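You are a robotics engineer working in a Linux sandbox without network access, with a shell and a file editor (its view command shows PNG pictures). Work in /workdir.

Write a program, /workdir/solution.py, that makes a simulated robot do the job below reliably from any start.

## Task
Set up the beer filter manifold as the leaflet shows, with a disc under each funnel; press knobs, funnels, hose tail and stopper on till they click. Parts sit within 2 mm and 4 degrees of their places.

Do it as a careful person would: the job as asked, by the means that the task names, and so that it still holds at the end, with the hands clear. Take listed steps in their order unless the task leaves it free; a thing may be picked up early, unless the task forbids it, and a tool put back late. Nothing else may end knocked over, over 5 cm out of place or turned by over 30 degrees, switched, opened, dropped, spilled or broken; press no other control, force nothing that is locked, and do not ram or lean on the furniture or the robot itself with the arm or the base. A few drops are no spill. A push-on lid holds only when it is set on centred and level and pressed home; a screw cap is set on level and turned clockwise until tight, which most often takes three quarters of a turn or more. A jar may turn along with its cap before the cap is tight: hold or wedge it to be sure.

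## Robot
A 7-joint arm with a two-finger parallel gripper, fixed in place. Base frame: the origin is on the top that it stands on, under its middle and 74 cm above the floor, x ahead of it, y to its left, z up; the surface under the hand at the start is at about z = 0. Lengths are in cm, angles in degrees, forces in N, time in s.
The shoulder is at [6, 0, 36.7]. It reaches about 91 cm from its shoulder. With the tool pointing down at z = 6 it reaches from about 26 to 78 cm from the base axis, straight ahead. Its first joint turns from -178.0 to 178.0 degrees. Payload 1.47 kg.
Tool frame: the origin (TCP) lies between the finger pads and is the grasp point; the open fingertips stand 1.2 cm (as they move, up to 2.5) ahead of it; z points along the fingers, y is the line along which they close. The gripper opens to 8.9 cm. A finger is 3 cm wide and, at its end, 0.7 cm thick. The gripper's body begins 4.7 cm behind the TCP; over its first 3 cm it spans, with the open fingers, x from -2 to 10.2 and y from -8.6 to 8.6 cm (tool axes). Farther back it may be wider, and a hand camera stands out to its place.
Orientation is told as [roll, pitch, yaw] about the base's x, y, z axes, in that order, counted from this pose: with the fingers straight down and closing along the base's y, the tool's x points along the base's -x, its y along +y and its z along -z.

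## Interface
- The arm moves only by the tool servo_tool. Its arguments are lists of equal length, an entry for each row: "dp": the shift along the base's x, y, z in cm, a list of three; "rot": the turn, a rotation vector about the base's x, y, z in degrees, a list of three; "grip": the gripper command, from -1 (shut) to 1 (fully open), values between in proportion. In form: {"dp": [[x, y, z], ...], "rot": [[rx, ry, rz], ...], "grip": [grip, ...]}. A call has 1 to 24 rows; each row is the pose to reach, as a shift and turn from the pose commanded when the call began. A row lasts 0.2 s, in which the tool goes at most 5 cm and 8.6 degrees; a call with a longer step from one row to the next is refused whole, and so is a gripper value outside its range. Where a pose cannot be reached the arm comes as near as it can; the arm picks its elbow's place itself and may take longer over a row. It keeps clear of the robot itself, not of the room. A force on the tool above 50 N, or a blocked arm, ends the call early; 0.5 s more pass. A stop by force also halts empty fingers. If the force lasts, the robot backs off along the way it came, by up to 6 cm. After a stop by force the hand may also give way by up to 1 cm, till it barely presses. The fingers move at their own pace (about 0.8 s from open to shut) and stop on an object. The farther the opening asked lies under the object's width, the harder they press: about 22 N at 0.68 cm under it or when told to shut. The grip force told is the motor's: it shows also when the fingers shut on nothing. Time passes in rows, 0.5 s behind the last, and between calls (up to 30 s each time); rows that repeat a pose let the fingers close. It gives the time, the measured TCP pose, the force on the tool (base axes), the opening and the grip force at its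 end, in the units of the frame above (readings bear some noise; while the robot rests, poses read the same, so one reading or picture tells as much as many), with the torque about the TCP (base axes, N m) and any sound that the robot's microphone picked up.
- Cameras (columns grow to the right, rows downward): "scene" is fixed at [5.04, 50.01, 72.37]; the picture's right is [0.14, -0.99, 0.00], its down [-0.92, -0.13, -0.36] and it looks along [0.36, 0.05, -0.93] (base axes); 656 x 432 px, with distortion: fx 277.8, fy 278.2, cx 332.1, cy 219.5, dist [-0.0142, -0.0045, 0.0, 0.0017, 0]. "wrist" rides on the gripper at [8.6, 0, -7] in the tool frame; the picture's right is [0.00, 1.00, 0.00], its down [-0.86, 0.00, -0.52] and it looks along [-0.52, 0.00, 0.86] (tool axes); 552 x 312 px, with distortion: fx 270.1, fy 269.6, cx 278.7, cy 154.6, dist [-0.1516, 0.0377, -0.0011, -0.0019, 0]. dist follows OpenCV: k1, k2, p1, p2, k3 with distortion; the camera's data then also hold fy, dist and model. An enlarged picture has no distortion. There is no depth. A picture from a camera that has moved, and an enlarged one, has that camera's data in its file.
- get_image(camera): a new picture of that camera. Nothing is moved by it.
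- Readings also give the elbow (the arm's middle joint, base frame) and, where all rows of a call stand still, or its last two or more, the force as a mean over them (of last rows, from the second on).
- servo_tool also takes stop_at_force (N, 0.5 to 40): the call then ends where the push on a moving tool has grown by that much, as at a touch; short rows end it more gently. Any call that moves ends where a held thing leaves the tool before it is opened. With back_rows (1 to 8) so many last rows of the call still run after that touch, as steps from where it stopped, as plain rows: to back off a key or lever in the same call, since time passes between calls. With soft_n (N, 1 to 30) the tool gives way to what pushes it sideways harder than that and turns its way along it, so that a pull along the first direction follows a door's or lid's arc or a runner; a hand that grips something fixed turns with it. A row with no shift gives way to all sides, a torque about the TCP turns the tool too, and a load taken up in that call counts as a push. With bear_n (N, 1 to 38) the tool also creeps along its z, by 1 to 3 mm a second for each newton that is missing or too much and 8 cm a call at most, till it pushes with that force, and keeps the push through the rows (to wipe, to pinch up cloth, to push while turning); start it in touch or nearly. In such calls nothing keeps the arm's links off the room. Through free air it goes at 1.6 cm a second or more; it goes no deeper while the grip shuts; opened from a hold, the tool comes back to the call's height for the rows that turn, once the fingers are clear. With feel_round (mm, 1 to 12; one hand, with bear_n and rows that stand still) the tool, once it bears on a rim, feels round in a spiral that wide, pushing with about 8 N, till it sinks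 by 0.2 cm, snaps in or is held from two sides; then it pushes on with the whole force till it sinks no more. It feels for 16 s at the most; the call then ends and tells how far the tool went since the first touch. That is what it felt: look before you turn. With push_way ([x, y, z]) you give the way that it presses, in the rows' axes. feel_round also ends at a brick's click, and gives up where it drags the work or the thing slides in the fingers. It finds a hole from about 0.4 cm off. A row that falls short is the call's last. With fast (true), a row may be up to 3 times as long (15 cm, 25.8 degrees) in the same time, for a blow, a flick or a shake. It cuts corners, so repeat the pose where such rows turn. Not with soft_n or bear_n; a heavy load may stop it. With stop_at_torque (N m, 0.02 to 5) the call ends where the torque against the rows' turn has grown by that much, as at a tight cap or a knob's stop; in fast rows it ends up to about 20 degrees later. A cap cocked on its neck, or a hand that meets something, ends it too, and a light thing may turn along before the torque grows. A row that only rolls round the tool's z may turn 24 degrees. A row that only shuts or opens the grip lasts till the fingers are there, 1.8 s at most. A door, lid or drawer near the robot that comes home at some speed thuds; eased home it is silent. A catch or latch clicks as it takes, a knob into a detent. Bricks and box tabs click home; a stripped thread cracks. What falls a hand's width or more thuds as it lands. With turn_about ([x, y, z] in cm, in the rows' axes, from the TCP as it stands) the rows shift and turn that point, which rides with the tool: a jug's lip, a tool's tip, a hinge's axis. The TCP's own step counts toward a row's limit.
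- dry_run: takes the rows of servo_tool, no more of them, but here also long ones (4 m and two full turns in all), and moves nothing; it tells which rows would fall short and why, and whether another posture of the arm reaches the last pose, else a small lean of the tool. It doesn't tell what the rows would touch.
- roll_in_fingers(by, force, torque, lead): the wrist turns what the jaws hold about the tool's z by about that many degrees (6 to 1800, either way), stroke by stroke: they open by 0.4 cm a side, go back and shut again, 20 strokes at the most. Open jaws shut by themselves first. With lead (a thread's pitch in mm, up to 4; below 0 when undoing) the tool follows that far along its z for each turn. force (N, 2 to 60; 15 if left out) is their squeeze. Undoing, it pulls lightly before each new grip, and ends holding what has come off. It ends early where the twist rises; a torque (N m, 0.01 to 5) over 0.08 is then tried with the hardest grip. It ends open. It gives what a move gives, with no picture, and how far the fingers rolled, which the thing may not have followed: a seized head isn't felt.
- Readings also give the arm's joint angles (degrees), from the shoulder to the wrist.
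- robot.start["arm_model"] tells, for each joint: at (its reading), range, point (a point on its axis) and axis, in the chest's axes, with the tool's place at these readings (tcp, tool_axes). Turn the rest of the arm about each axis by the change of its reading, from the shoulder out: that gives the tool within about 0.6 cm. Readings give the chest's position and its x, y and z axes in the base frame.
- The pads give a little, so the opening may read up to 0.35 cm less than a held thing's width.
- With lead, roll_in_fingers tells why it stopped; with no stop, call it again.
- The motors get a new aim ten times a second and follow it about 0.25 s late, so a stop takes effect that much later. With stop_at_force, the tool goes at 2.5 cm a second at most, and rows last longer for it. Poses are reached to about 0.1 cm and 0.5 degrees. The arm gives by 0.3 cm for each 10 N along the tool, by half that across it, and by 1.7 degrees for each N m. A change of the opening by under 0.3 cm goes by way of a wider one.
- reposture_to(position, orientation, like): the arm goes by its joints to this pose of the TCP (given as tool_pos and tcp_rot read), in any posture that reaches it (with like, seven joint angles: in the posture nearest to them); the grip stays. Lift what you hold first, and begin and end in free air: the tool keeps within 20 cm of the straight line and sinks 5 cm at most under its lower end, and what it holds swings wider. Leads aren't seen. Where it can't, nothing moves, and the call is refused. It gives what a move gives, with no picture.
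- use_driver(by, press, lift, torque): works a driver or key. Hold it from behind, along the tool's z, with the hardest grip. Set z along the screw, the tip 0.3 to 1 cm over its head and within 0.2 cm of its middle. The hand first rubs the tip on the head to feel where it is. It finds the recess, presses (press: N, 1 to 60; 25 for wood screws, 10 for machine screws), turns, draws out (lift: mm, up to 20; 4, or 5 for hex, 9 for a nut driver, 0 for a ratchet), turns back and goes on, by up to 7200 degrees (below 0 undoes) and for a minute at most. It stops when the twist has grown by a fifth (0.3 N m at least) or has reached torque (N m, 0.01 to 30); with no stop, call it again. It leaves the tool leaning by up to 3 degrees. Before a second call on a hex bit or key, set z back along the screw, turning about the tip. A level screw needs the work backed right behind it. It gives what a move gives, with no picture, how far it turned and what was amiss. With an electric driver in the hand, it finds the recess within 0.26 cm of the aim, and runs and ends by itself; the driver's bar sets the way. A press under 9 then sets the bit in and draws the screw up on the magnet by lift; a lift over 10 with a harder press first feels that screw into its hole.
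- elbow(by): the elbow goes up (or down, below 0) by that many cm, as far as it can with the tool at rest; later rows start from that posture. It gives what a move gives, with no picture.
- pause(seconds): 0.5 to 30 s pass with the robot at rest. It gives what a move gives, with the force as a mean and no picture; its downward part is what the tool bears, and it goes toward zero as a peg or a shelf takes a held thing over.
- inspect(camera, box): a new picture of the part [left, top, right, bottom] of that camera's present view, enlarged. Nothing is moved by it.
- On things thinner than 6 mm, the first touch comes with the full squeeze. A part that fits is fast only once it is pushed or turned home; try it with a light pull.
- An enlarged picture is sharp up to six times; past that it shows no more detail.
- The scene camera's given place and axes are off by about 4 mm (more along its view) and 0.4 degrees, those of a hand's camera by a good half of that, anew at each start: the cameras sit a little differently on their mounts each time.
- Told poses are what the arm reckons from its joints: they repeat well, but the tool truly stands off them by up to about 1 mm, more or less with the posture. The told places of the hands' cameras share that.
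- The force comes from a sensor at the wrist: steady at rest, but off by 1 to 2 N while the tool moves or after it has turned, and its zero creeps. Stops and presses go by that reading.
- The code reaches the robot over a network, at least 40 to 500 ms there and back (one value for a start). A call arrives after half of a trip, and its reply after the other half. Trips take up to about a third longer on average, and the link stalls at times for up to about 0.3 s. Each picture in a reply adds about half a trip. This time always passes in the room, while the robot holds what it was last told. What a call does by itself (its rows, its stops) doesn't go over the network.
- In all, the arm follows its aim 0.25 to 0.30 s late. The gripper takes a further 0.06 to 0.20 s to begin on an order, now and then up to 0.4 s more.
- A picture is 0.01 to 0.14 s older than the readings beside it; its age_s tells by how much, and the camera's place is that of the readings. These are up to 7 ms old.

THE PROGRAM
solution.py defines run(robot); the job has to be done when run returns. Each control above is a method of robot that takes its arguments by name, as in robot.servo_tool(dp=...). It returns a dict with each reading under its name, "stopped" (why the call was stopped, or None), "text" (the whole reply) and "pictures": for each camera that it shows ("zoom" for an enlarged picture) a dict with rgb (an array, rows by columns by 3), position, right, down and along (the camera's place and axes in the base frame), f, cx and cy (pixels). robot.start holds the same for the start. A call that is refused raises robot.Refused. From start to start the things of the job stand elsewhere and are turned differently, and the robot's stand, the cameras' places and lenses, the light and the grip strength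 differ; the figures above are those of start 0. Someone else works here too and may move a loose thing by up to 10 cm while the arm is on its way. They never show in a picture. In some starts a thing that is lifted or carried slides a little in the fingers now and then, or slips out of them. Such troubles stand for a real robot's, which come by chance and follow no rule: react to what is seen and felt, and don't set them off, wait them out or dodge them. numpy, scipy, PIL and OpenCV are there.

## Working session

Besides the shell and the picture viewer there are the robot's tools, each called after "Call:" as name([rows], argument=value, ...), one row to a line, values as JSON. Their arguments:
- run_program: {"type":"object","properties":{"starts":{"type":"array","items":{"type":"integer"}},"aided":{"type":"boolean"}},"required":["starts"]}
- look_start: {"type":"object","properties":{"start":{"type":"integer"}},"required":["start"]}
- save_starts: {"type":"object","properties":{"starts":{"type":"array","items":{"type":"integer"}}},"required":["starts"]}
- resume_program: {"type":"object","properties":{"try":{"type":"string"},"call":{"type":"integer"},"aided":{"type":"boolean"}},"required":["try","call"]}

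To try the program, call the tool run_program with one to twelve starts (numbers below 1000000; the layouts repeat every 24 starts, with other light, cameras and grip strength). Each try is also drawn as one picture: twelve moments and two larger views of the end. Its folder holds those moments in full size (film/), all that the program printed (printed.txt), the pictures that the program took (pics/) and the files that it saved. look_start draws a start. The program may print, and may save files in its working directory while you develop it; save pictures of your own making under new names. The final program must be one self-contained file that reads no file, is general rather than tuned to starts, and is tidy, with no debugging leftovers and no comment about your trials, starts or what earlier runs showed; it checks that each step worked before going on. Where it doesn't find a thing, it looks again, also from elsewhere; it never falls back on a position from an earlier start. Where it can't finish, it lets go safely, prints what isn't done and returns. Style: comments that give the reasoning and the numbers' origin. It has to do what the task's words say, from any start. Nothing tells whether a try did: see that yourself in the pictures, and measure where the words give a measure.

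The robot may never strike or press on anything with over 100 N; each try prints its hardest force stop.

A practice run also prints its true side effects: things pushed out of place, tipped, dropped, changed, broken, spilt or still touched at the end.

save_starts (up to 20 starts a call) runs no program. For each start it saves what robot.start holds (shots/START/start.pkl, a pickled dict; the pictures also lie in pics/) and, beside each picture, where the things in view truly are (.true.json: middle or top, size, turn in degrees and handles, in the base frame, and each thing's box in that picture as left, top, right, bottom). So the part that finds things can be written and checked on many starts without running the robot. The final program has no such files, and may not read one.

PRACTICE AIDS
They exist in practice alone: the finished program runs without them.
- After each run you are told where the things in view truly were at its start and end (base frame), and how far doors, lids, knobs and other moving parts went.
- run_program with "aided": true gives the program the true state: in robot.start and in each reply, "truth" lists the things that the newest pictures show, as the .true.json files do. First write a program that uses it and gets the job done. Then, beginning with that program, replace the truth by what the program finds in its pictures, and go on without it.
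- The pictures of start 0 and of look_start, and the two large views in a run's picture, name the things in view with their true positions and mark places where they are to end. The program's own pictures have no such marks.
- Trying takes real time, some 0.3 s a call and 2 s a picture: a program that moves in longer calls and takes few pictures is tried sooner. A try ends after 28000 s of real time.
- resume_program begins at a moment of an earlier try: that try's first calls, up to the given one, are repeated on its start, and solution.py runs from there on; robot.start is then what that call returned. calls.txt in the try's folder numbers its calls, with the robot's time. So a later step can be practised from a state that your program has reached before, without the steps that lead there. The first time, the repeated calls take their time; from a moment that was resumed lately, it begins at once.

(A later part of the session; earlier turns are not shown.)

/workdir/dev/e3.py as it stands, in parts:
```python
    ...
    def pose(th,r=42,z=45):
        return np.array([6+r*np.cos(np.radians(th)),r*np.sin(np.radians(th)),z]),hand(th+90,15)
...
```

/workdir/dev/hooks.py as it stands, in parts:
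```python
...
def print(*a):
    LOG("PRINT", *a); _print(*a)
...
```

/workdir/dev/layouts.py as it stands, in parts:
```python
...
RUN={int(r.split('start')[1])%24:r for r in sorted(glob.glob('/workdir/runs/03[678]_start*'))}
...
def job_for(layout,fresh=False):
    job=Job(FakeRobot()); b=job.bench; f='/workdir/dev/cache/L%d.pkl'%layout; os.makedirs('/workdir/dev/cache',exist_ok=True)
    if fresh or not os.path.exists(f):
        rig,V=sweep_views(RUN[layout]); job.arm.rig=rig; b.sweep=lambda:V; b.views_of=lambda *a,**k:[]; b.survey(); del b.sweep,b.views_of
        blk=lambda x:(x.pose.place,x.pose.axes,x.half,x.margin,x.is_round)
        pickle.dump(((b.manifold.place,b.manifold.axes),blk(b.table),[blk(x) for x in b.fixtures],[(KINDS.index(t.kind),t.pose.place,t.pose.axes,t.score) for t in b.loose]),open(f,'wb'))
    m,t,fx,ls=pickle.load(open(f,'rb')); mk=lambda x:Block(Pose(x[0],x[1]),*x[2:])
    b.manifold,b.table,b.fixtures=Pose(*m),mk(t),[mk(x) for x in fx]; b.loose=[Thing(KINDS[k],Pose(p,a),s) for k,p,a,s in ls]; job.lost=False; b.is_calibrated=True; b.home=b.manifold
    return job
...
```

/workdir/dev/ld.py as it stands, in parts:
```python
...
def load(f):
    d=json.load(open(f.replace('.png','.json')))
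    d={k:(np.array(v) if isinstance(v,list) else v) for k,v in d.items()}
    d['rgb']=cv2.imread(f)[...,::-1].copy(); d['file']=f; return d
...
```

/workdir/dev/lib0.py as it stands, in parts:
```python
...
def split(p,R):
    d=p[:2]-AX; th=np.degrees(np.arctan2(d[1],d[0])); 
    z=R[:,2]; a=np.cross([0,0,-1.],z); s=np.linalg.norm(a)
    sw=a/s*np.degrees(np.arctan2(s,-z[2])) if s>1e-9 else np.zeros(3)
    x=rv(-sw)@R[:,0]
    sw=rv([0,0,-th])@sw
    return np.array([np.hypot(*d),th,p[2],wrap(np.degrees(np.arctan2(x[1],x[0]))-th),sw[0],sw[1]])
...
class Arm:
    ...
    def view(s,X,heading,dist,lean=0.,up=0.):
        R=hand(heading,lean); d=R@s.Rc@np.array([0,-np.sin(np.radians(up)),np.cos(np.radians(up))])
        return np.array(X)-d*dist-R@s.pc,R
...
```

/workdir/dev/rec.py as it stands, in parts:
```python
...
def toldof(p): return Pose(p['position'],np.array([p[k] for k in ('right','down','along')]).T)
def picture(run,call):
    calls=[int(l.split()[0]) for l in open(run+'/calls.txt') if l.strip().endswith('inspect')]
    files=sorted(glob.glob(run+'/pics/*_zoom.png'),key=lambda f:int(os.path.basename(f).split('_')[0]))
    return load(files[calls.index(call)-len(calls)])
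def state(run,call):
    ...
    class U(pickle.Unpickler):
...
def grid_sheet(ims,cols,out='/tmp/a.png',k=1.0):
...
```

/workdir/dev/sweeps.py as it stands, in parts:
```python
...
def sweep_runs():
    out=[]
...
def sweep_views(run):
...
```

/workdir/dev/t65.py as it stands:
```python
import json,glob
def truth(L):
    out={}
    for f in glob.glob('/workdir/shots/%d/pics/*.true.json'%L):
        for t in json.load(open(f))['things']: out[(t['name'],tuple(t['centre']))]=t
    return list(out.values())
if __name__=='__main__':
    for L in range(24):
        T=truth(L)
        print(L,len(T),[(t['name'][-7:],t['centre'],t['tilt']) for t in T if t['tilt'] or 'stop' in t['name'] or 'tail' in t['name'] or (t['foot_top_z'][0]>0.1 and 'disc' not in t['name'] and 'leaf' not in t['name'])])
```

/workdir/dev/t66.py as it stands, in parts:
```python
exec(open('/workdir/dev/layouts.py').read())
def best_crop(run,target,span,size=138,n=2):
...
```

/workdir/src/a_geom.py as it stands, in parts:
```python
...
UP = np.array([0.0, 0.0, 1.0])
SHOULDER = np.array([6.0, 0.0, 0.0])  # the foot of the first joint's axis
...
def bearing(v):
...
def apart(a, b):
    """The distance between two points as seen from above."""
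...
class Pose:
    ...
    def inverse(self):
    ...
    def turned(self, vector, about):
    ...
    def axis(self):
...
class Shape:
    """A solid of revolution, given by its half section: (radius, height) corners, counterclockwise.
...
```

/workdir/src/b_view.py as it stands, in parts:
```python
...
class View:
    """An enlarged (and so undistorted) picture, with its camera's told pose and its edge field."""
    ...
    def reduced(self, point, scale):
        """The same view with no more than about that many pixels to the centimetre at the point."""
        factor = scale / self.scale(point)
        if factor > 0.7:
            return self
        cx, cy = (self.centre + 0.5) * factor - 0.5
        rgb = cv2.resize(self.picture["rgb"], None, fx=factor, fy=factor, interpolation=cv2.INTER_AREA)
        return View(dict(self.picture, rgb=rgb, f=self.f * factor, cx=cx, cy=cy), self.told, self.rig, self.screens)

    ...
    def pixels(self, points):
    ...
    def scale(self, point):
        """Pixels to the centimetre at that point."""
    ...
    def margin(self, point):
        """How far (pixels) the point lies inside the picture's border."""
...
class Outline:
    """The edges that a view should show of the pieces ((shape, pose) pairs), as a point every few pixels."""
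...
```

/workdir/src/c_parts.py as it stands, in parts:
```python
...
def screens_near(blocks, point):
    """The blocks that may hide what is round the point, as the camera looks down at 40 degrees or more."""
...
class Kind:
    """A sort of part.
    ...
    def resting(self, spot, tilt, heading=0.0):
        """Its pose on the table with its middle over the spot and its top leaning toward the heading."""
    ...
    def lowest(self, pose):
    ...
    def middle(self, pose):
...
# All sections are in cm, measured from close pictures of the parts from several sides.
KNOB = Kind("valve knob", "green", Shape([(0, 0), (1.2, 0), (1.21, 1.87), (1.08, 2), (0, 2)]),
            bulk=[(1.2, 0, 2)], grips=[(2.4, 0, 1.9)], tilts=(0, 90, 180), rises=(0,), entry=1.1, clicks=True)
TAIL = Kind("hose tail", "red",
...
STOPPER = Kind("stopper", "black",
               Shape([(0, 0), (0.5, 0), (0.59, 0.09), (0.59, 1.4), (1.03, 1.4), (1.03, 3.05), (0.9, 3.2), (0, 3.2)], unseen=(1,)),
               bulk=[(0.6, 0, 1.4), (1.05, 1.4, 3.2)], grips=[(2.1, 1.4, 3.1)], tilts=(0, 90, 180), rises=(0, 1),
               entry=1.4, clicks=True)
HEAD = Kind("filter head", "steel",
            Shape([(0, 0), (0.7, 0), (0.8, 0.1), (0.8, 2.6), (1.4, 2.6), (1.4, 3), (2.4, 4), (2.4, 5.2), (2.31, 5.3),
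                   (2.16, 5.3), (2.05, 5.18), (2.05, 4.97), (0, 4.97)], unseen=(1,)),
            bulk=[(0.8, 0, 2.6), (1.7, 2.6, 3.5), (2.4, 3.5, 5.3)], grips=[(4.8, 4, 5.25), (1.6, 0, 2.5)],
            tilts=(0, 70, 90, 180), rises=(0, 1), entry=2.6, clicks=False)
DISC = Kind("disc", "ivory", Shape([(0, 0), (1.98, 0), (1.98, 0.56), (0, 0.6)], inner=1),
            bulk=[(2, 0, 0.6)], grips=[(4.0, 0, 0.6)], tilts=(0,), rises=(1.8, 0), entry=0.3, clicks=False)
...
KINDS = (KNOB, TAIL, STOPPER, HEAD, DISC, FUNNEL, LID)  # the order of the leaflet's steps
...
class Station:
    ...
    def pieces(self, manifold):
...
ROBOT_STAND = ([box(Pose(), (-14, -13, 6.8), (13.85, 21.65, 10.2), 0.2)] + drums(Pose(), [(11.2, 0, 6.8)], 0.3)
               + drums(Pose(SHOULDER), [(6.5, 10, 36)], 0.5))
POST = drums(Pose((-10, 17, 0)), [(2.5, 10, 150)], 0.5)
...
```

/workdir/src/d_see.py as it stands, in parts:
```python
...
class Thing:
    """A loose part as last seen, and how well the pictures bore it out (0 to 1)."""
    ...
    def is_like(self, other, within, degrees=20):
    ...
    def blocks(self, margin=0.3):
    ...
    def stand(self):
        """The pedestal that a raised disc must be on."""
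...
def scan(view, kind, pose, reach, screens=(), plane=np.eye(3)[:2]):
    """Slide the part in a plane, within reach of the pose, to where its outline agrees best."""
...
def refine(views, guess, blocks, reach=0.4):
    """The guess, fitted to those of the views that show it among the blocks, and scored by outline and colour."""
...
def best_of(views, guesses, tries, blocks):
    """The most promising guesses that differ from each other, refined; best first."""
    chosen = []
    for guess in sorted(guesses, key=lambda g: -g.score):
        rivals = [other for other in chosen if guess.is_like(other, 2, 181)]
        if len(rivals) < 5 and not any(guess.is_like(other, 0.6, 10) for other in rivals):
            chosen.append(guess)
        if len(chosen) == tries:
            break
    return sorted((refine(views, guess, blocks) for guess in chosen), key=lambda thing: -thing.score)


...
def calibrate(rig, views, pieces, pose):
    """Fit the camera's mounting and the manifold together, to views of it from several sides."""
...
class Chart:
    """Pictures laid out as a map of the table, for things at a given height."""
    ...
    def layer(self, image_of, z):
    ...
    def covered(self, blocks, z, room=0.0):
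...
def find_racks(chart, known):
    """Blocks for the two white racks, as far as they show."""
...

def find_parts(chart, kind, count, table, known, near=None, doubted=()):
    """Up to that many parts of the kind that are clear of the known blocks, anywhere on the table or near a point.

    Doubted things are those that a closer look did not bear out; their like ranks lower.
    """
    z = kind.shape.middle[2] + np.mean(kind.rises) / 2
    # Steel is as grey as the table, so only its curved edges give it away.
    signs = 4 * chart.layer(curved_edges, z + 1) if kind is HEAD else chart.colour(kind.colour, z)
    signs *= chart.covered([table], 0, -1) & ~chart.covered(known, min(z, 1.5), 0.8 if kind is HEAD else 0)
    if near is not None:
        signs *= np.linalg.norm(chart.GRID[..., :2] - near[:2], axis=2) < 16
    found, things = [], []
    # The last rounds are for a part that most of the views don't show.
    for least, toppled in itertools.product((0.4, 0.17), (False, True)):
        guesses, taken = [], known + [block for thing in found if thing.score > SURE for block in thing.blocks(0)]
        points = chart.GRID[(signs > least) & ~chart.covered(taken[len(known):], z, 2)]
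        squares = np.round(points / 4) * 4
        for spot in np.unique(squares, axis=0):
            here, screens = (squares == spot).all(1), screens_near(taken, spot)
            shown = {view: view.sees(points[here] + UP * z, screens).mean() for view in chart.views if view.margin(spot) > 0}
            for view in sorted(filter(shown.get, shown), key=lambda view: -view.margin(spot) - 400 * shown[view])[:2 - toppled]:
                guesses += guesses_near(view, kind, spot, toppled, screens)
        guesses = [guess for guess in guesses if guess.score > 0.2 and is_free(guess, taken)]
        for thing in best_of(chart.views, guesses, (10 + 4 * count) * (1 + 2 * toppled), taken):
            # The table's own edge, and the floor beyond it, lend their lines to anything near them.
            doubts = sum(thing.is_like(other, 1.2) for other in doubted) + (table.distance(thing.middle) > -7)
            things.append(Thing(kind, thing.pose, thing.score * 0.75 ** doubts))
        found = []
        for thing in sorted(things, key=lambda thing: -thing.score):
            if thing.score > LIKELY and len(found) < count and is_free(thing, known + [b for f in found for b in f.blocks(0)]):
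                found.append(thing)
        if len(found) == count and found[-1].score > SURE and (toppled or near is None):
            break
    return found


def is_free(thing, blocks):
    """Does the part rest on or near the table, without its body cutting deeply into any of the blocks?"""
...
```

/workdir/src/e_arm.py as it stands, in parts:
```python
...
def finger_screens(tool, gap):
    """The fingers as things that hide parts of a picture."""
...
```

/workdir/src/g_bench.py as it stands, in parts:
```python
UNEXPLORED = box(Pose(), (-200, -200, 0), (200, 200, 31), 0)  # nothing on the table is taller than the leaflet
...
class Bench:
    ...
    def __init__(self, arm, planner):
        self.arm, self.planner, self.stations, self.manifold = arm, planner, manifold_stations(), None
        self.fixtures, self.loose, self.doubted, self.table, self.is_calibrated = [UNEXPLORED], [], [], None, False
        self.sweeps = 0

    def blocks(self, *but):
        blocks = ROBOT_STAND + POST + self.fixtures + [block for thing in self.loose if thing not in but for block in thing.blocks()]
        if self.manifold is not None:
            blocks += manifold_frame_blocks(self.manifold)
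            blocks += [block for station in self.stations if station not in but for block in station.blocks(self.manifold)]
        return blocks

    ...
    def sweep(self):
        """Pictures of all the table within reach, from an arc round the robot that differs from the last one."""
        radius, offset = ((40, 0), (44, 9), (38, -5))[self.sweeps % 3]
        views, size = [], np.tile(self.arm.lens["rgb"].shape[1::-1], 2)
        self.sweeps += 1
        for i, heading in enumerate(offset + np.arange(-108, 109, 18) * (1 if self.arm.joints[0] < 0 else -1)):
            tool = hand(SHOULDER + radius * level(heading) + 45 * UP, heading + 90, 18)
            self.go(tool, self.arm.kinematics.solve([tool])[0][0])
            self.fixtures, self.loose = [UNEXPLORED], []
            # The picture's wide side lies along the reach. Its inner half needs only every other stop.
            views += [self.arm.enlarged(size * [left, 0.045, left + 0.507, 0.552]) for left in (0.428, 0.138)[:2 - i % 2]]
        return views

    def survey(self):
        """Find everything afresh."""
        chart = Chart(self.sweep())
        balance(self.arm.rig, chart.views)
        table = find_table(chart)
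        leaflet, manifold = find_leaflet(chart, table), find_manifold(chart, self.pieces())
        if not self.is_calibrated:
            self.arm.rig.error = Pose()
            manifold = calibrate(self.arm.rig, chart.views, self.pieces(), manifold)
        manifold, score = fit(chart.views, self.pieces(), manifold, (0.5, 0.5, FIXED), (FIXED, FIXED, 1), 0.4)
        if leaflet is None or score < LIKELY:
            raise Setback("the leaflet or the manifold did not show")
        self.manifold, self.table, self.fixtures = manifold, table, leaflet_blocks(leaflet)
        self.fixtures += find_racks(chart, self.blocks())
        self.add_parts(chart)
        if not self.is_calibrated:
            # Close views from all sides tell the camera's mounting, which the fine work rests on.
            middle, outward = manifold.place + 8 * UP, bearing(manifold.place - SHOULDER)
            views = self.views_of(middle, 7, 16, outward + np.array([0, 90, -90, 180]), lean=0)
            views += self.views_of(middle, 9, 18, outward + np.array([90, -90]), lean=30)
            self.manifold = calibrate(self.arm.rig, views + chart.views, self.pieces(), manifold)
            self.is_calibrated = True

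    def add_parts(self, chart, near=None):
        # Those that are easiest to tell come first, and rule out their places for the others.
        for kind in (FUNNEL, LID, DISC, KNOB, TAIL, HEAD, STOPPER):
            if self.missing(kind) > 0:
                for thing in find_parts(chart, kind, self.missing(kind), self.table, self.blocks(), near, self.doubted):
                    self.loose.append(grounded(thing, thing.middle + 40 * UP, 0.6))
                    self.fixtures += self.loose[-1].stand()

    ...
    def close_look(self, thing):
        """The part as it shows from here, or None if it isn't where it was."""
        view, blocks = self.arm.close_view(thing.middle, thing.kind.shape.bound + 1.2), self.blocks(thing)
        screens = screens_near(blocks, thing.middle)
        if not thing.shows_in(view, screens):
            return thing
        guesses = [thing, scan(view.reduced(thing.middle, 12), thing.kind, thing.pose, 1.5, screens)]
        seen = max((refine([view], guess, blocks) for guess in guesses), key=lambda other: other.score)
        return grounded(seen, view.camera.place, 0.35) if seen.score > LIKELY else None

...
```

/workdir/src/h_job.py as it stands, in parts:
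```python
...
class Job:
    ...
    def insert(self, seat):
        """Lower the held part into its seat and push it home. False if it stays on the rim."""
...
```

Call:
resume_program(try="037_start55", call=72)

```text
start 55: the program ran to its end; ended at 264 s after 93 calls; force stops 0; side effects: none; picture: runs/041_start55/film.png
truly, at the start (base frame, cm): filter manifold middle [24.9, 18.6, 4.1], turned -96.0 degrees; filter head middle [30.9, -39.8, 2.7], turned -124.0 degrees; sintered disc middle [31.0, -9.1, 2.1], turned -86.0 degrees; funnel lid middle [37.7, 50.1, 1.4], turned -162.0 degrees; filter head middle [44.6, -30.0, 2.7], turned 31.0 degrees; sintered disc middle [31.5, -17.0, 2.1], turned -86.0 degrees; funnel lid middle [45.3, 11.5, 1.4], turned -126.0 degrees; filter head middle [13.7, -31.6, 2.7], turned 93.0 degrees; sintered disc middle [32.1, -25.0, 2.1], turned -86.0 degrees; funnel lid middle [35.7, 67.2, 1.4], turned 85.0 degrees; filter funnel middle [27.7, 46.5, 3.4], turned -58.0 degrees; valve knob middle [44.6, 20.9, 1.0], turned 1.0 degrees; filter funnel middle [55.2, 42.7, 3.4], turned 136.0 degrees; valve knob middle [13.4, 53.3, 1.0], turned 153.0 degrees; filter funnel middle [55.7, 55.4, 3.4], turned 58.0 degrees; valve knob middle [37.6, 15.2, 1.0], turned 173.0 degrees
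truly, at the end (base frame, cm): filter manifold middle [24.9, 18.6, 4.1], turned -96.0 degrees; filter head middle [30.9, -39.8, 2.7], turned -124.0 degrees; sintered disc middle [31.0, -9.1, 2.1], turned -86.0 degrees; funnel lid middle [37.7, 50.1, 1.4], turned -162.0 degrees; filter head middle [44.6, -30.0, 2.7], turned 31.0 degrees; sintered disc middle [31.5, -17.0, 2.1], turned -86.0 degrees; funnel lid middle [45.3, 11.5, 1.4], turned -126.0 degrees; filter head middle [13.7, -31.6, 2.7], turned 93.0 degrees; sintered disc middle [32.1, -25.0, 2.1], turned -86.0 degrees; funnel lid middle [35.7, 67.2, 1.4], turned 85.0 degrees; filter funnel middle [27.7, 46.5, 3.4], turned -58.0 degrees; valve knob middle [44.6, 20.9, 1.0], turned 1.0 degrees; filter funnel middle [55.2, 42.7, 3.4], turned 136.0 degrees; valve knob middle [13.4, 53.3, 1.0], turned 153.0 degrees; filter funnel middle [55.7, 55.4, 3.4], turned 58.0 degrees; valve knob middle [7.3, 38.0, 1.0], turned 48.0 degrees
```

```bash
cd /workdir && cut -c1-200 runs/041_start55/log.txt; python - <<'E'
exec(open('dev/rec.py').read())
files=sorted(glob.glob('runs/041_start55/pics/*_zoom.png'),key=lambda f:int(os.path.basename(f).split('_')[0]))[-14:]
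grid_sheet([np.clip(load(f)['rgb'][...,::-1]*1.2,0,255).astype(np.uint8) for f in files],4,k=0.7)
E
```

```text
[  68  113s #72] trip 90 40.0
[  75  124s #77]   look 0.86 d [0.13, -0.06, 0.0] tilt 0.0 low 0.0 along% -0.62
[  79  128s #80]   look 0.89 d [0.01, -0.02, 0.0] tilt 0.0 low 0.0 along% -0.83
[  87  139s #87]   took err [-0.05, -0.06, -0.03] gap 2.41 F [-0.2, 0.0, 0.0]
[  89  139s #88]   load 0.72 d [0.56, 0.1, -0.65] turn [0.26, 2.41, -0.22]
[  90  139s #88]   carry False len 83.28 of 34.88 s 0.0 calls 0 dj 138.71
[ 114  161s #101] left [7.29, 37.99, 1.21] 90.01
[ 120  170s #107] VIEW 90 0 17 0.91 90.66 [7.0, 37.43, 1.32]
[ 124  177s #112] VIEW 90 90 17 0.88 89.3 [6.96, 37.43, 1.36]
[ 130  185s #116] VIEW 90 -70 38 0.87 93.81 [6.86, 37.43, 1.18]
[ 135  192s #120] VIEW 90 70 38 0.88 88.05 [7.0, 37.42, 1.28]
[ 136  192s #120] trip 180 115.0
[ 140  198s #124]   look 0.92 d [-0.31, -0.6, -0.0] tilt 89.83 low 0.0 along% -0.47
[ 144  202s #127]   look 0.9 d [-0.05, -0.01, 0.0] tilt 89.86 low 0.0 along% 0.47
[ 153  213s #134]   took err [0.01, 0.05, 0.07] gap 2.38 F [0.4, 0.1, -0.3]
[ 154  213s #135]   load 0.84 d [-0.02, 0.0, 0.06] turn [-0.08, -0.2, -0.18]
[ 154  213s #135]   carry False len 0.99 of 0.99 s 0.0 calls 0 dj 193.11
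[ 180  232s #145] left [7.29, 38.02, 1.0] 179.77
[ 188  241s #151] VIEW 180 0 17 0.95 179.73 [7.32, 38.06, 1.03]
[ 193  249s #156] VIEW 180 90 17 0.94 179.7 [7.29, 38.02, 1.08]
[ 199  256s #160] VIEW 180 -70 38 0.91 179.81 [7.21, 38.03, 0.98]
[ 203  264s #164] VIEW 180 70 38 0.95 179.71 [7.24, 38.01, 1.19]
[ 203  264s #164] END
```

View /tmp/a.png

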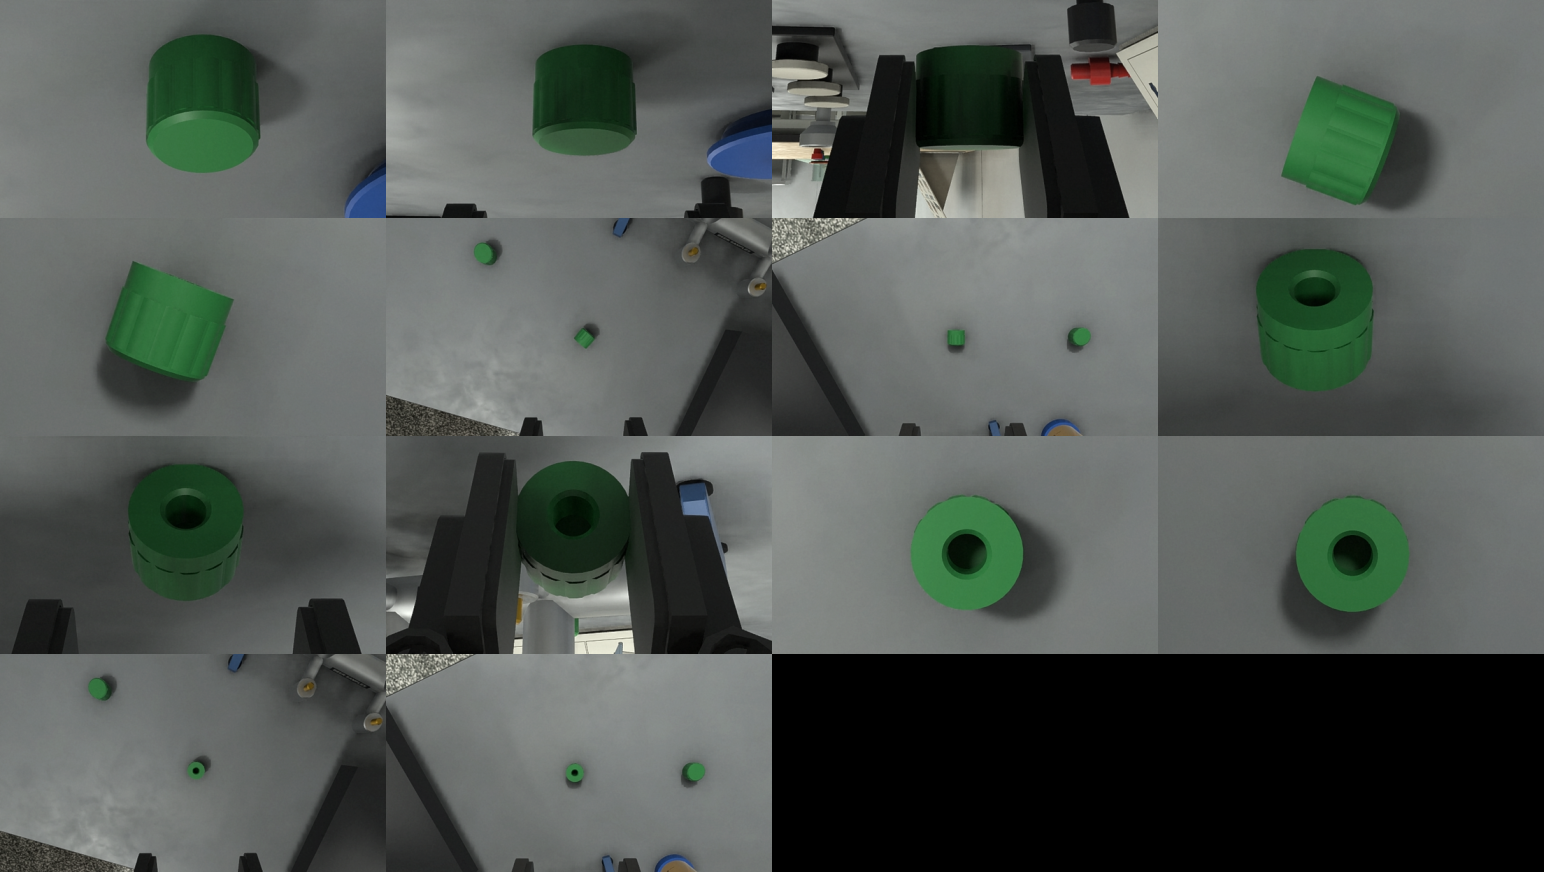

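```bash
cd /workdir && python - <<'E'
import sys; sys.path.insert(0,'dev'); from sub import sub
sub('c_parts.py',("""KNOB = Kind("valve knob", "green", Shape([(0, 0), (1.2, 0), (1.21, 1.87), (1.08, 2), (0, 2)]),""",
"""KNOB = Kind("valve knob", "green",
            Shape([(0, 1.1), (0.41, 1.1), (0.41, 0.12), (0.53, 0), (1.2, 0), (1.21, 1.87), (1.08, 2), (0, 2)], unseen=(1,), inner=0.6),"""))
E
cat > dev/t68.py <<'E'
exec(open('/workdir/dev/rec.py').read())
run='runs/041_start55'
files=sorted(glob.glob(run+'/pics/*_zoom.png'),key=lambda f:int(os.path.basename(f).split('_')[0]))[-14:]
job=state('runs/037_start55',73); rig=job.arm.rig
def V(i,gap=3.7):
    p=load(files[i]); t=toldof(p); return View(p,t,rig,finger_screens(t@job.arm.mount.inverse(),gap))
spot=np.array([7.3,38,0]); h=bearing(SHOULDER-spot)
cases=[([0],(37.6,15.2),0),([1],(37.6,15.2),0)]+[([i],(6.98,37.43),90) for i in (3,4,5,6,7,8)]+[([5,6],(6.98,37.43),90)]+[([i],(7.3,38.02),180) for i in (10,11,12,13)]+[([12,13],(7.3,38.02),180)]
def ev(views,t): return (t.score-0.4)*sum(Outline(v,[(t.kind.shape,t.pose)]).weights.sum() for v in views)
for inner in (0.25,0.6,1):
  KNOB.shape.inner=inner; KNOB.shape.known={}; print('inner',inner)
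  for idx,xy,tilt in cases:
    views=[V(i) for i in idx]
    gs=[scan(views[0].reduced(spot,12),KNOB,KNOB.resting(xy,tilt,a),1) for a in (range(0,360,10) if tilt==90 else [0])]
    g=max(gs,key=lambda g:g.score); a=refine(views,g,[])
    if tilt==90:
        if inner==0.25 and idx==[3]: ref=a.pose.axis if 1 else None
    b=refine(views,Thing(KNOB,a.pose.turned(180*a.pose.axes[:,0],a.middle),0),[])
    if tilt==90 and a.pose.axis[0]*0+a.pose.axis[1]<0: a,b=b,a
    print('  ',idx,tilt,a.pose.axis.round(1),'score %.2f/%.2f  ev %.1f/%.1f'%(a.score,b.score,ev(views,a),ev(views,b)))
E
OMP_NUM_THREADS=1 python dev/t68.py
```

```text
inner 0.25<string>:16: DeprecationWarning: Pickle, copy, and deepcopy support will be removed from itertools in Python 3.14.
Traceback (most recent call last):
  File "/workdir/dev/t68.py", line 14, in <module>
    gs=[scan(views[0].reduced(spot,12),KNOB,KNOB.resting(xy,tilt,a),1) for a in (range(0,360,10) if tilt==90 else [0])]
             ~~~~~~~~~~~~~~~~^^^^^^^^^
  File "/workdir/src/b_view.py", line 40, in reduced
    return View(dict(self.picture, rgb=rgb, f=self.f * factor, cx=cx, cy=cy), self.told, self.rig, self.screens)
  File "/workdir/src/b_view.py", line 26, in __init__
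    self.grain = max(np.percentile(np.linalg.norm(self.slopes[0], axis=2)[self.valid > 0], 35), 0.25)
                     ~~~~~~~~~~~~~^^^^^^^^^^^^^^^^^^^^^^^^^^^^^^^^^^^^^^^^^^^^^^^^^^^^^^^^^^^^
IndexError: index -1 is out of bounds for axis 0 with size 0
```

```bash
cd /workdir && python - <<'E'
import sys; sys.path.insert(0,'dev'); from sub import sub
sub('b_view.py',("""np.percentile(np.linalg.norm(self.slopes[0], axis=2)[self.valid > 0], 35), 0.25)""","""np.percentile(np.append(np.linalg.norm(self.slopes[0], axis=2)[self.valid > 0], 0), 35), 0.25)"""),
("""        factor = scale / self.scale(point)
""","""        factor = max(scale / self.scale(point), 0.08)
"""))
E
sed -i 's/views\[0\].reduced(spot,12)/views[0].reduced(np.array([*xy,0]),12)/' dev/t68.py; OMP_NUM_THREADS=1 python -W ignore dev/t68.py
```

```text
inner 0.25
   [0] 0 [-0. -0.  1.] score 0.86/0.79  ev 80.1/66.9
   [1] 0 [-0. -0.  1.] score 0.89/0.69  ev 76.2/49.8
   [3] 90 [-0.9  0.4 -0. ] score 0.72/0.89  ev 51.7/81.1
   [4] 90 [-0.9  0.4 -0. ] score 0.71/0.88  ev 51.1/78.7
   [5] 90 [-0.9  0.4  0. ] score 0.86/0.87  ev 10.4/10.6
   [6] 90 [-0.9  0.4 -0.1] score 0.89/0.87  ev 11.0/10.7
   [7] 90 [-0.9  0.4  0.1] score 0.62/0.89  ev 40.0/85.2
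   [8] 90 [-0.9  0.4  0.1] score 0.58/0.88  ev 35.3/81.9
   [5, 6] 90 [-0.9  0.4 -0. ] score 0.87/0.87  ev 20.7/21.2
   [10] 180 [ 0.  0. -1.] score 0.91/0.50  ev 74.3/23.3
   [11] 180 [-0. -0. -1.] score 0.91/0.50  ev 73.1/22.4
   [12] 180 [-0.  0. -1.] score 0.94/0.91  ev 12.3/10.6
   [13] 180 [ 0. -0. -1.] score 0.95/0.93  ev 12.7/11.1
   [12, 13] 180 [-0. -0. -1.] score 0.94/0.87  ev 24.6/17.0
inner 0.6
   [0] 0 [-0. -0.  1.] score 0.87/0.72  ev 93.0/64.7
   [1] 0 [-0. -0.  1.] score 0.90/0.64  ev 89.3/49.2
   [3] 90 [-0.9  0.4 -0. ] score 0.72/0.89  ev 51.7/81.1
   [4] 90 [-0.9  0.4 -0. ] score 0.71/0.88  ev 51.1/78.7
   [5] 90 [-0.9  0.4  0. ] score 0.86/0.87  ev 10.4/10.6
   [6] 90 [-0.9  0.4 -0.1] score 0.89/0.87  ev 11.0/10.7
   [7] 90 [-0.9  0.4  0.1] score 0.56/0.88  ev 34.1/99.3
   [8] 90 [-0.9  0.4  0.1] score 0.55/0.86  ev 33.7/97.3
   [5, 6] 90 [-0.9  0.4 -0. ] score 0.87/0.87  ev 21.2/21.3
   [10] 180 [ 0.  0. -1.] score 0.89/0.50  ev 86.8/23.3
   [11] 180 [ 0. -0. -1.] score 0.88/0.50  ev 84.8/21.8
   [12] 180 [-0.  0. -1.] score 0.94/0.91  ev 14.0/10.8
   [13] 180 [ 0. -0. -1.] score 0.95/0.93  ev 14.4/11.3
   [12, 13] 180 [-0. -0. -1.] score 0.94/0.86  ev 27.9/17.2
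inner 1
   [0] 0 [-0. -0.  1.] score 0.87/0.66  ev 108.0/62.2
   [1] 0 [-0. -0.  1.] score 0.90/0.61  ev 103.4/48.3
   [3] 90 [-0.9  0.4 -0. ] score 0.72/0.89  ev 51.7/81.1
   [4] 90 [-0.9  0.4 -0. ] score 0.71/0.88  ev 51.1/78.7
   [5] 90 [-0.9  0.4  0. ] score 0.86/0.87  ev 10.4/10.6
   [6] 90 [-0.9  0.4 -0.1] score 0.85/0.87  ev 10.2/10.7
   [7] 90 [-0.9  0.4  0.1] score 0.52/0.87  ev 29.2/115.7
   [8] 90 [-0.9  0.4  0.1] score 0.52/0.85  ev 31.6/115.6
   [5, 6] 90 [-0.9  0.4 -0. ] score 0.88/0.87  ev 21.7/21.5
   [10] 180 [ 0.  0. -1.] score 0.87/0.51  ev 100.4/25.4
   [11] 180 [ 0. -0. -1.] score 0.86/0.50  ev 98.3/21.7
   [12] 180 [-0.  0. -1.] score 0.95/0.90  ev 16.0/11.0
   [13] 180 [ 0. -0. -1.] score 0.96/0.93  ev 16.3/11.6
   [12, 13] 180 [-0. -0. -1.] score 0.94/0.85  ev 31.7/17.3
```

```bash
cd /workdir && python - <<'E'
import sys; sys.path.insert(0,'dev'); from sub import sub
sub('g_bench.py',("""        guesses = [thing, scan(view.reduced(thing.middle, 12), thing.kind, thing.pose, 1.5, screens)]
        seen = max((refine([view], guess, blocks) for guess in guesses), key=lambda other: other.score)
""","""        # From afar, the two ends of a knob or a stopper look alike. A disc's ends are alike.
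        poses = [thing.pose] + [thing.pose.turned(180 * thing.pose.axes[:, 0], thing.middle)] * (thing.kind is not DISC)
        guesses = [thing] + [scan(view.reduced(thing.middle, 12), thing.kind, pose, 1.5, screens) for pose in poses]
        seen = max((refine([view], guess, blocks) for guess in guesses), key=lambda other: other.score + 0.05 * other.is_like(thing, 9, 90))
"""),
("""        self.fixtures, self.loose, self.doubted, self.table, self.is_calibrated = [UNEXPLORED], [], [], None, False
        self.sweeps = 0
""","""        self.fixtures, self.racks, self.loose, self.doubted = [UNEXPLORED], [], [], []
        self.table, self.is_calibrated, self.sweeps = None, False, 0
"""),
("""        blocks = ROBOT_STAND + POST + self.fixtures + [block""","""        blocks = ROBOT_STAND + POST + self.fixtures + self.racks + [block"""),
("""            self.fixtures, self.loose = [UNEXPLORED], []
""","""            self.fixtures, self.racks, self.loose = [UNEXPLORED], [], []
"""),
("""        self.fixtures += find_racks(chart, self.blocks())
""","""        self.racks = find_racks(chart, self.blocks())
"""),
("""self.table, self.blocks(), near, self.doubted):""","""self.table, self.blocks(), self.racks, near, self.doubted):"""))
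sub('d_see.py',("""def find_parts(chart, kind, count, table, known, near=None, doubted=()):
    \"\"\"Up to that many parts of the kind that are clear of the known blocks, anywhere on the table or near a point.

    Doubted things""","""def find_parts(chart, kind, count, table, known, racks, near=None, doubted=()):
    \"\"\"Up to that many parts of the kind that are clear of the known blocks, anywhere on the table or near a point.

    Racks are those of the blocks that a part may stand in. Doubted things"""),
("""~chart.covered(known, min(z, 1.5), 0.8 if kind is HEAD else 0)""","""~chart.covered(set(known) - set(racks), min(z, 1.5), 0.8 if kind is HEAD else 0)"""),
("""for block in thing.blocks(0)]
        points""","""for block in thing.blocks(0) + thing.stand()]
        points"""),
("""[b for f in found for b in f.blocks(0)]):""","""[b for f in found for b in f.blocks(0) + f.stand()]):"""))
E
python - <<'E'
s=open('/workdir/dev/layouts.py').read()
s=s.replace("[blk(x) for x in b.fixtures],","[blk(x) for x in b.fixtures+b.racks],")
open('/workdir/dev/layouts.py','w').write(s)
E
cat > dev/t69.py <<'E'
exec(open('/workdir/dev/layouts.py').read()); sys.argv.append('x')
exec(open('/workdir/dev/t65.py').read().split("if __name__")[0])
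for L in eval(sys.argv[1]):
    t0=time.time(); b=job_for(L,fresh=True).bench; bad=[]
    for t in truth(L):
        k=[k for k in KINDS if k.name.split()[-1] in t['name'].split()[-1]]
        if k and not any(x.kind is k[0] and np.linalg.norm(x.middle-t['centre'])<(1.4 if t['tilt'] else 0.7) for x in b.loose): bad.append((t['name'],t['centre']))
    odd=['%s%s t%d %.2f'%(t.kind.name[-4:],t.middle.round(1).tolist(),t.tilt,t.score) for t in b.loose if t.score<0.62 or t.tilt>4 or t.kind is STOPPER or (t.kind is not DISC and abs(t.kind.lowest(t.pose))>0.1)]
    print(L,'%.0fs'%(time.time()-t0),len(b.loose),'MISSED %s'%bad if bad else '',odd,flush=True)
E
(OMP_NUM_THREADS=1 python dev/t69.py "range(0,24,2)" > /tmp/e.txt 2>&1 & OMP_NUM_THREADS=1 python dev/t69.py "range(1,24,2)" > /tmp/o.txt 2>&1; wait); sort -n /tmp/e.txt /tmp/o.txt
```

```text
0 17s 17  ['pper[41.9, 23.2, 2.6] t0 0.88']
1 19s 17  ['pper[52.3, -15.2, 1.6] t0 0.86']
2 16s 17  ['head[22.7, -19.8, 3.6] t0 0.64', 'pper[49.9, -14.8, 1.6] t0 0.91']
3 51s 17 MISSED [('filter head', [27.2, -69.5, 2.7])] ['head[27.3, -69.2, 3.6] t0 0.72', 'head[23.1, -41.5, 2.0] t75 0.61', 'pper[49.0, -15.8, 2.6] t0 0.78']
4 53s 17  ['head[27.4, -13.2, 1.8] t70 0.68', 'pper[45.3, -2.9, 1.6] t0 0.89']
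5 16s 17  ['pper[39.0, -40.2, 1.6] t0 0.89']
6 17s 17  ['tail[31.8, -28.3, 1.1] t88 0.66', 'pper[42.2, -2.8, 1.6] t0 0.87']
7 21s 17  ['tail[53.0, -11.7, 1.0] t89 0.65', 'pper[45.3, 4.7, 1.6] t0 0.88']
8 18s 17  ['pper[51.4, -26.5, 1.6] t0 0.90']
9 18s 17  ['pper[48.1, -5.1, 1.6] t0 0.87']
10 19s 17 MISSED [('filter head', [44.9, -41.7, 2.7])] ['head[44.6, -41.7, 3.6] t0 0.79', 'head[12.5, -26.1, 3.6] t0 0.72', 'pper[22.1, -46.9, 1.6] t0 0.91']
11 19s 17  ['pper[41.9, 6.3, 1.6] t0 0.91']
12 20s 17  ['pper[46.3, -17.6, 1.6] t0 0.88']
13 16s 17  ['tail[40.5, -11.1, 1.0] t89 0.66', 'pper[45.6, -0.6, 1.6] t0 0.88']
14 117s 17 MISSED [('filter head', [20.5, -14.0, 1.9])] ['head[51.9, -6.9, 3.6] t0 0.44', 'pper[46.5, -10.8, 1.6] t0 0.72']
15 18s 17  ['head[23.0, -13.0, 3.6] t0 0.78', 'pper[47.6, 1.4, 2.6] t0 0.84']
16 16s 17  ['pper[40.6, -29.8, 0.8] t0 0.89']
17 18s 17  ['pper[52.8, -20.6, 1.6] t0 0.88']
18 19s 17  ['pper[15.5, -2.5, 1.6] t0 0.77']
19 17s 17  ['pper[41.7, 6.4, 2.6] t0 0.89']
20 21s 17  ['head[24.0, -19.6, 3.6] t0 0.72', 'head[24.4, -11.7, 3.6] t0 0.67', 'pper[46.4, 20.3, 1.6] t0 0.88']
21 21s 17  ['pper[47.4, -26.4, 1.6] t0 0.87']
22 15s 17  ['tail[36.2, 7.4, 3.4] t0 0.83', 'head[20.5, -22.2, 3.6] t0 0.79', 'pper[31.9, -31.2, 1.6] t0 0.87']
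23 59s 17  ['head[25.9, -13.4, 1.7] t67 0.61', 'pper[49.9, -21.7, 1.6] t0 0.89']
```

```bash
cd /workdir && cat > dev/t70.py <<'E'
exec(open('/workdir/dev/layouts.py').read())
rig,V=sweep_views(RUN[14]); job=job_for(14); b=job.bench; calibrate(rig,V,b.pieces(),b.manifold)
ims=[]
def crop(v,target,span,pieces=()):
    px=v.pixels(target); k=v.scale(target); z=276/(span*k); M=np.array([[z,0,276-z*px[0]],[0,z,156-z*px[1]]])
    im=cv2.warpAffine(np.clip(v.picture['rgb'][...,::-1]*1.1,0,255).astype(np.uint8),M,(552,312),flags=cv2.INTER_CUBIC)
    if pieces:
        for p in Outline(v,pieces,spacing=2).pixels: cv2.circle(im,tuple((M@[*p,1]*16).astype(int).tolist()),16,(0,255,0),-1,cv2.LINE_AA,4)
    return im
T=np.array([20.5,-14,1.9]); vs=[v for v in V if v.margin(T)>10]
known=b.blocks(*[t for t in b.loose if t.kind is HEAD and t.score<0.5])
gs=[scan(v.reduced(T,10),HEAD,HEAD.resting(T,75,a),1.0) for v in vs for a in range(0,360,10)]
for r in best_of(V,gs,12,known)[:4]: print(r.middle.round(1),round(r.tilt),round(bearing(r.pose.axis)),round(r.score,2),is_free(r,known),[round(refine([v],r,known).score,2) for v in vs])
r=best_of(V,gs,12,known)[0]
ims=[crop(v,T,12,[(HEAD.shape,r.pose)]) for v in vs]
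F=np.array([51.9,-6.9,3.6]); ims+=[crop(v,F,12) for v in V if v.margin(F)>10][:2]
grid_sheet(ims,3)
ch=Chart(V); s=4*ch.layer(curved_edges,4); i,j=int((20.5+24)/0.4),int((-14+90)/0.4); print(s[i-8:i+9:2,j-8:j+9:2].round(2))
E
OMP_NUM_THREADS=1 python dev/t70.py
```

```text
[ 20.5 -14.    1.9] 75 -7 0.65 True [np.float64(0.56), np.float64(0.69), np.float64(0.72)]
[ 20.5 -13.7   2.1] 76 -8 0.5 True [np.float64(0.46), np.float64(0.56), np.float64(0.72)]
[ 20.9 -13.4   2.1] 72 -15 0.35 True [np.float64(0.42), np.float64(0.24), np.float64(0.46)]
[ 20.9 -15.    2.4] 75 12 0.29 True [np.float64(0.3), np.float64(0.22), np.float64(0.42)]
[[0.87 1.06 1.18 1.31 1.4  1.2  0.85 0.53 0.32]
 [0.95 1.18 1.35 1.52 1.58 1.45 0.99 0.58 0.32]
 [1.01 1.29 1.57 1.79 1.78 1.56 1.21 0.74 0.4 ]
 [1.09 1.46 1.8  2.01 1.98 1.69 1.26 0.84 0.51]
 [1.25 1.64 1.97 2.12 2.04 1.8  1.41 0.95 0.56]
 [1.33 1.72 1.93 1.99 1.99 1.87 1.59 1.09 0.64]
 [1.31 1.64 1.74 1.79 1.85 1.85 1.64 1.11 0.66]
 [1.32 1.55 1.48 1.51 1.61 1.64 1.48 1.   0.58]
 [0.95 1.13 1.15 1.14 1.21 1.23 1.12 0.79 0.45]]
```

View /tmp/a.png

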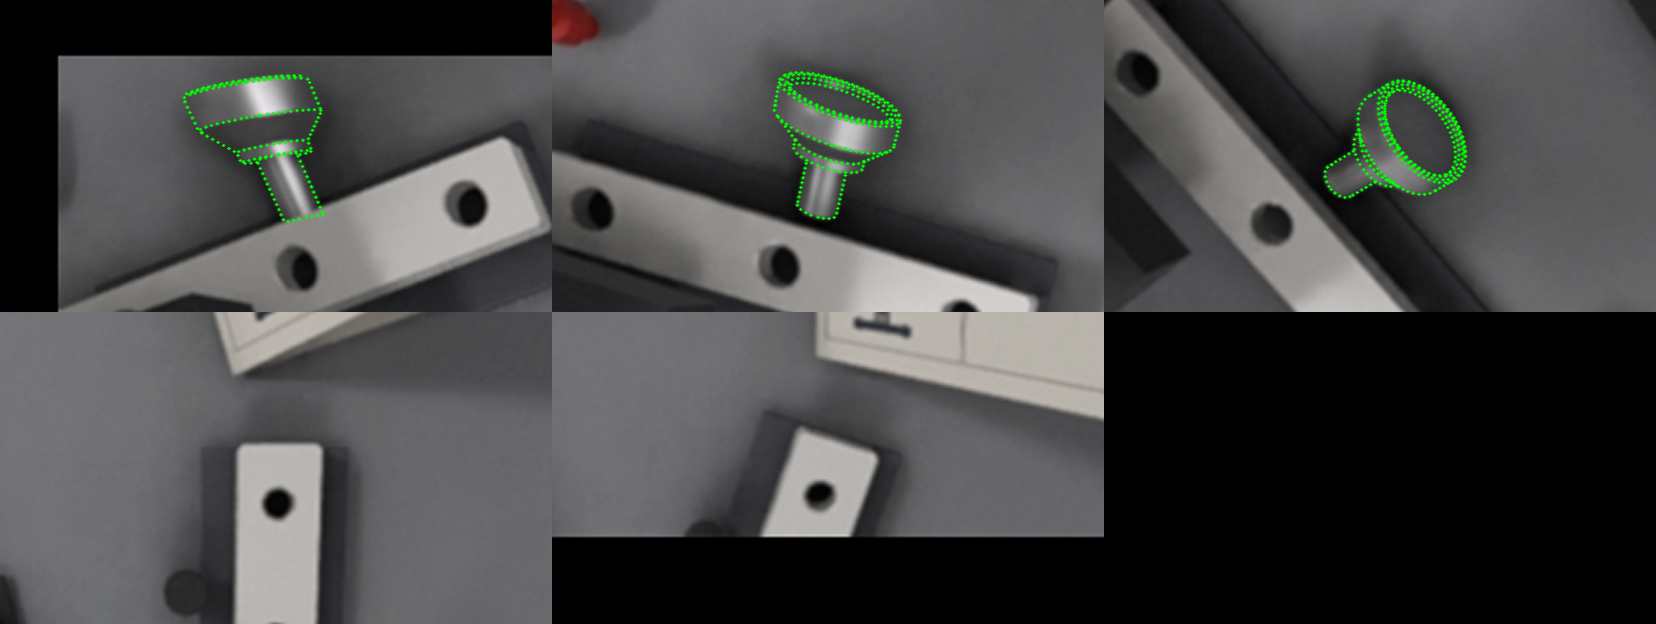

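```bash
cd /workdir && cat > dev/t71.py <<'E'
exec(open('/workdir/dev/layouts.py').read())
T=np.array([20.5,-14,1.9]); _bo=best_of; _if=is_free
def best_of(views,guesses,tries,blocks):
    r=_bo(views,guesses,tries,blocks)
    if guesses and guesses[0].kind is HEAD:
        gs=sorted(guesses,key=lambda g:-g.score); f=lambda g:'%s t%d h%d %.2f'%(g.middle.round(1).tolist(),g.tilt,bearing(g.pose.axis),g.score)
        print('round',len(gs),tries,'cut',gs[min(tries,len(gs)-1)].score)
        for i,g in [(i,g) for i,g in enumerate(gs) if apart(g.middle,T)<2][:8]: print('   guess',i,f(g),'->',f(refine(views,g,blocks)))
        print('   best',[f(g) for g in r[:3]])
    return r
job_for(14,fresh=True)
E
OMP_NUM_THREADS=1 python dev/t71.py
```

```text
round 325 22 cut 0.6199332438238362
   guess 304 [18.7, -13.3, 2.6] t0 h0 0.21 -> [18.7, -13.2, 2.8] t0 h-9 0.07
   best ['[56.2, -25.7, 3.1] t0 h58 0.77', '[56.4, -25.8, 2.6] t0 h96 0.77', '[20.8, -31.4, 2.7] t0 h-36 0.76']
round 1994 66 cut 0.3802903598944592
   guess 2 [20.9, -13.9, 1.8] t70 h-15 0.54 -> [20.8, -13.7, 2.0] t71 h-12 0.42
   guess 8 [20.9, -13.7, 1.8] t70 h-15 0.49 -> [20.8, -13.7, 2.0] t71 h-12 0.42
   guess 12 [20.7, -14.8, 1.8] t70 h0 0.47 -> [20.8, -14.5, 1.6] t67 h-4 0.36
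   guess 13 [21.8, -14.2, 2.6] t180 h0 0.47 -> [21.8, -14.1, 2.1] t179 h-164 0.32
   guess 14 [22.1, -14.4, 2.6] t180 h0 0.47 -> [21.8, -14.0, 2.1] t179 h-167 0.31
   guess 21 [20.7, -14.6, 1.8] t70 h0 0.46 -> [20.8, -14.5, 1.6] t67 h-4 0.36
   guess 38 [20.7, -15.1, 2.4] t89 h15 0.41 -> [20.8, -14.9, 2.3] t87 h17 0.25
   guess 49 [21.2, -14.6, 1.8] t70 h15 0.39 -> [21.0, -14.8, 2.1] t73 h14 0.27
   best ['[20.8, -13.7, 2.0] t71 h-12 0.42', '[24.2, -35.0, 1.9] t179 h-155 0.40', '[51.7, 60.4, 1.6] t78 h-99 0.40']
round 357 22 cut 0.648228254905273
   guess 332 [18.7, -13.3, 2.6] t0 h0 0.21 -> [18.7, -13.2, 2.8] t0 h-9 0.07
   best ['[45.9, 15.8, 3.7] t0 h-52 0.24', '[50.0, 58.2, 2.4] t0 h16 0.23', '[46.0, 16.1, 2.5] t0 h-40 0.23']
round 2328 66 cut 0.38682720152281486
   guess 2 [20.9, -13.9, 1.8] t70 h-15 0.54 -> [20.8, -13.7, 2.0] t71 h-12 0.42
   guess 8 [20.9, -13.7, 1.8] t70 h-15 0.49 -> [20.8, -13.7, 2.0] t71 h-12 0.42
   guess 12 [20.7, -14.8, 1.8] t70 h0 0.47 -> [20.8, -14.5, 1.6] t67 h-4 0.36
   guess 13 [21.8, -14.2, 2.6] t180 h0 0.47 -> [21.8, -14.1, 2.1] t179 h-164 0.32
   guess 14 [22.1, -14.4, 2.6] t180 h0 0.47 -> [21.8, -14.0, 2.1] t179 h-167 0.31
   guess 21 [20.7, -14.6, 1.8] t70 h0 0.46 -> [20.8, -14.5, 1.6] t67 h-4 0.36
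   guess 45 [20.7, -15.1, 2.4] t89 h15 0.41 -> [20.8, -14.9, 2.3] t87 h17 0.25
   guess 58 [21.2, -14.6, 1.8] t70 h15 0.39 -> [21.0, -14.8, 2.1] t73 h14 0.27
   best ['[20.8, -13.7, 2.0] t71 h-12 0.42', '[24.2, -35.0, 1.9] t179 h-155 0.40', '[51.7, 60.4, 1.6] t78 h-99 0.40']
```

```bash
cd /workdir && python - <<'E'
import sys; sys.path.insert(0,'dev'); from sub import sub
sub('d_see.py',("""    return sorted((refine(views, guess, blocks) for guess in chosen), key=lambda thing: -thing.score)
""","""    things = sorted((refine(views, guess, blocks) for guess in chosen), key=lambda thing: -thing.score)
    # The guesses for a lying part are 15 degrees apart, which is more than one fit makes up for.
    for thing, swerve in itertools.product([thing for thing in things if 20 < thing.tilt < 160][:3], (-7, 7)):
        view = max(views, key=lambda view: view.margin(thing.middle)).reduced(thing.middle, 10)
        pose = thing.pose.turned(swerve * UP, thing.middle)
        things.append(refine(views, scan(view, thing.kind, pose, 0.8, screens_near(blocks, thing.middle)), blocks))
    return things
"""),
("""    \"\"\"The most promising guesses that differ from each other, refined; best first.\"\"\"""","""    \"\"\"The most promising guesses that differ from each other, refined.\"\"\""""))
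E
grep -n "best_of(" src/*.py; (OMP_NUM_THREADS=1 python dev/t69.py "[14,6,7,13]" > /tmp/e.txt 2>&1 & OMP_NUM_THREADS=1 python dev/t69.py "[3,4,23]" > /tmp/o.txt 2>&1; wait); sort -n /tmp/e.txt /tmp/o.txt
```

```text
src/d_see.py:114:def best_of(views, guesses, tries, blocks):
src/d_see.py:296:        for thing in best_of(chart.views, guesses, (10 + 4 * count) * (1 + 2 * toppled), taken):
3 62s 17 MISSED [('filter head', [27.2, -69.5, 2.7])] ['head[27.3, -69.2, 3.6] t0 0.72', 'head[23.1, -41.5, 2.0] t75 0.61', 'pper[49.0, -15.8, 2.6] t0 0.78']
4 59s 17  ['head[27.4, -13.2, 1.8] t70 0.69', 'pper[45.3, -2.9, 1.6] t0 0.89']
6 22s 17  ['tail[31.8, -28.3, 1.1] t88 0.66', 'pper[42.2, -2.8, 1.6] t0 0.87']
7 20s 17  ['tail[53.0, -11.7, 1.0] t89 0.65', 'pper[45.3, 4.7, 1.6] t0 0.88']
13 17s 17  ['tail[40.5, -11.1, 1.0] t89 0.66', 'pper[45.6, -0.6, 1.6] t0 0.88']
14 66s 17  ['head[20.5, -14.0, 2.0] t74 0.65', 'pper[46.5, -10.8, 1.6] t0 0.72']
23 56s 17  ['head[25.9, -13.4, 1.7] t67 0.61', 'pper[49.9, -21.7, 1.6] t0 0.89']
```

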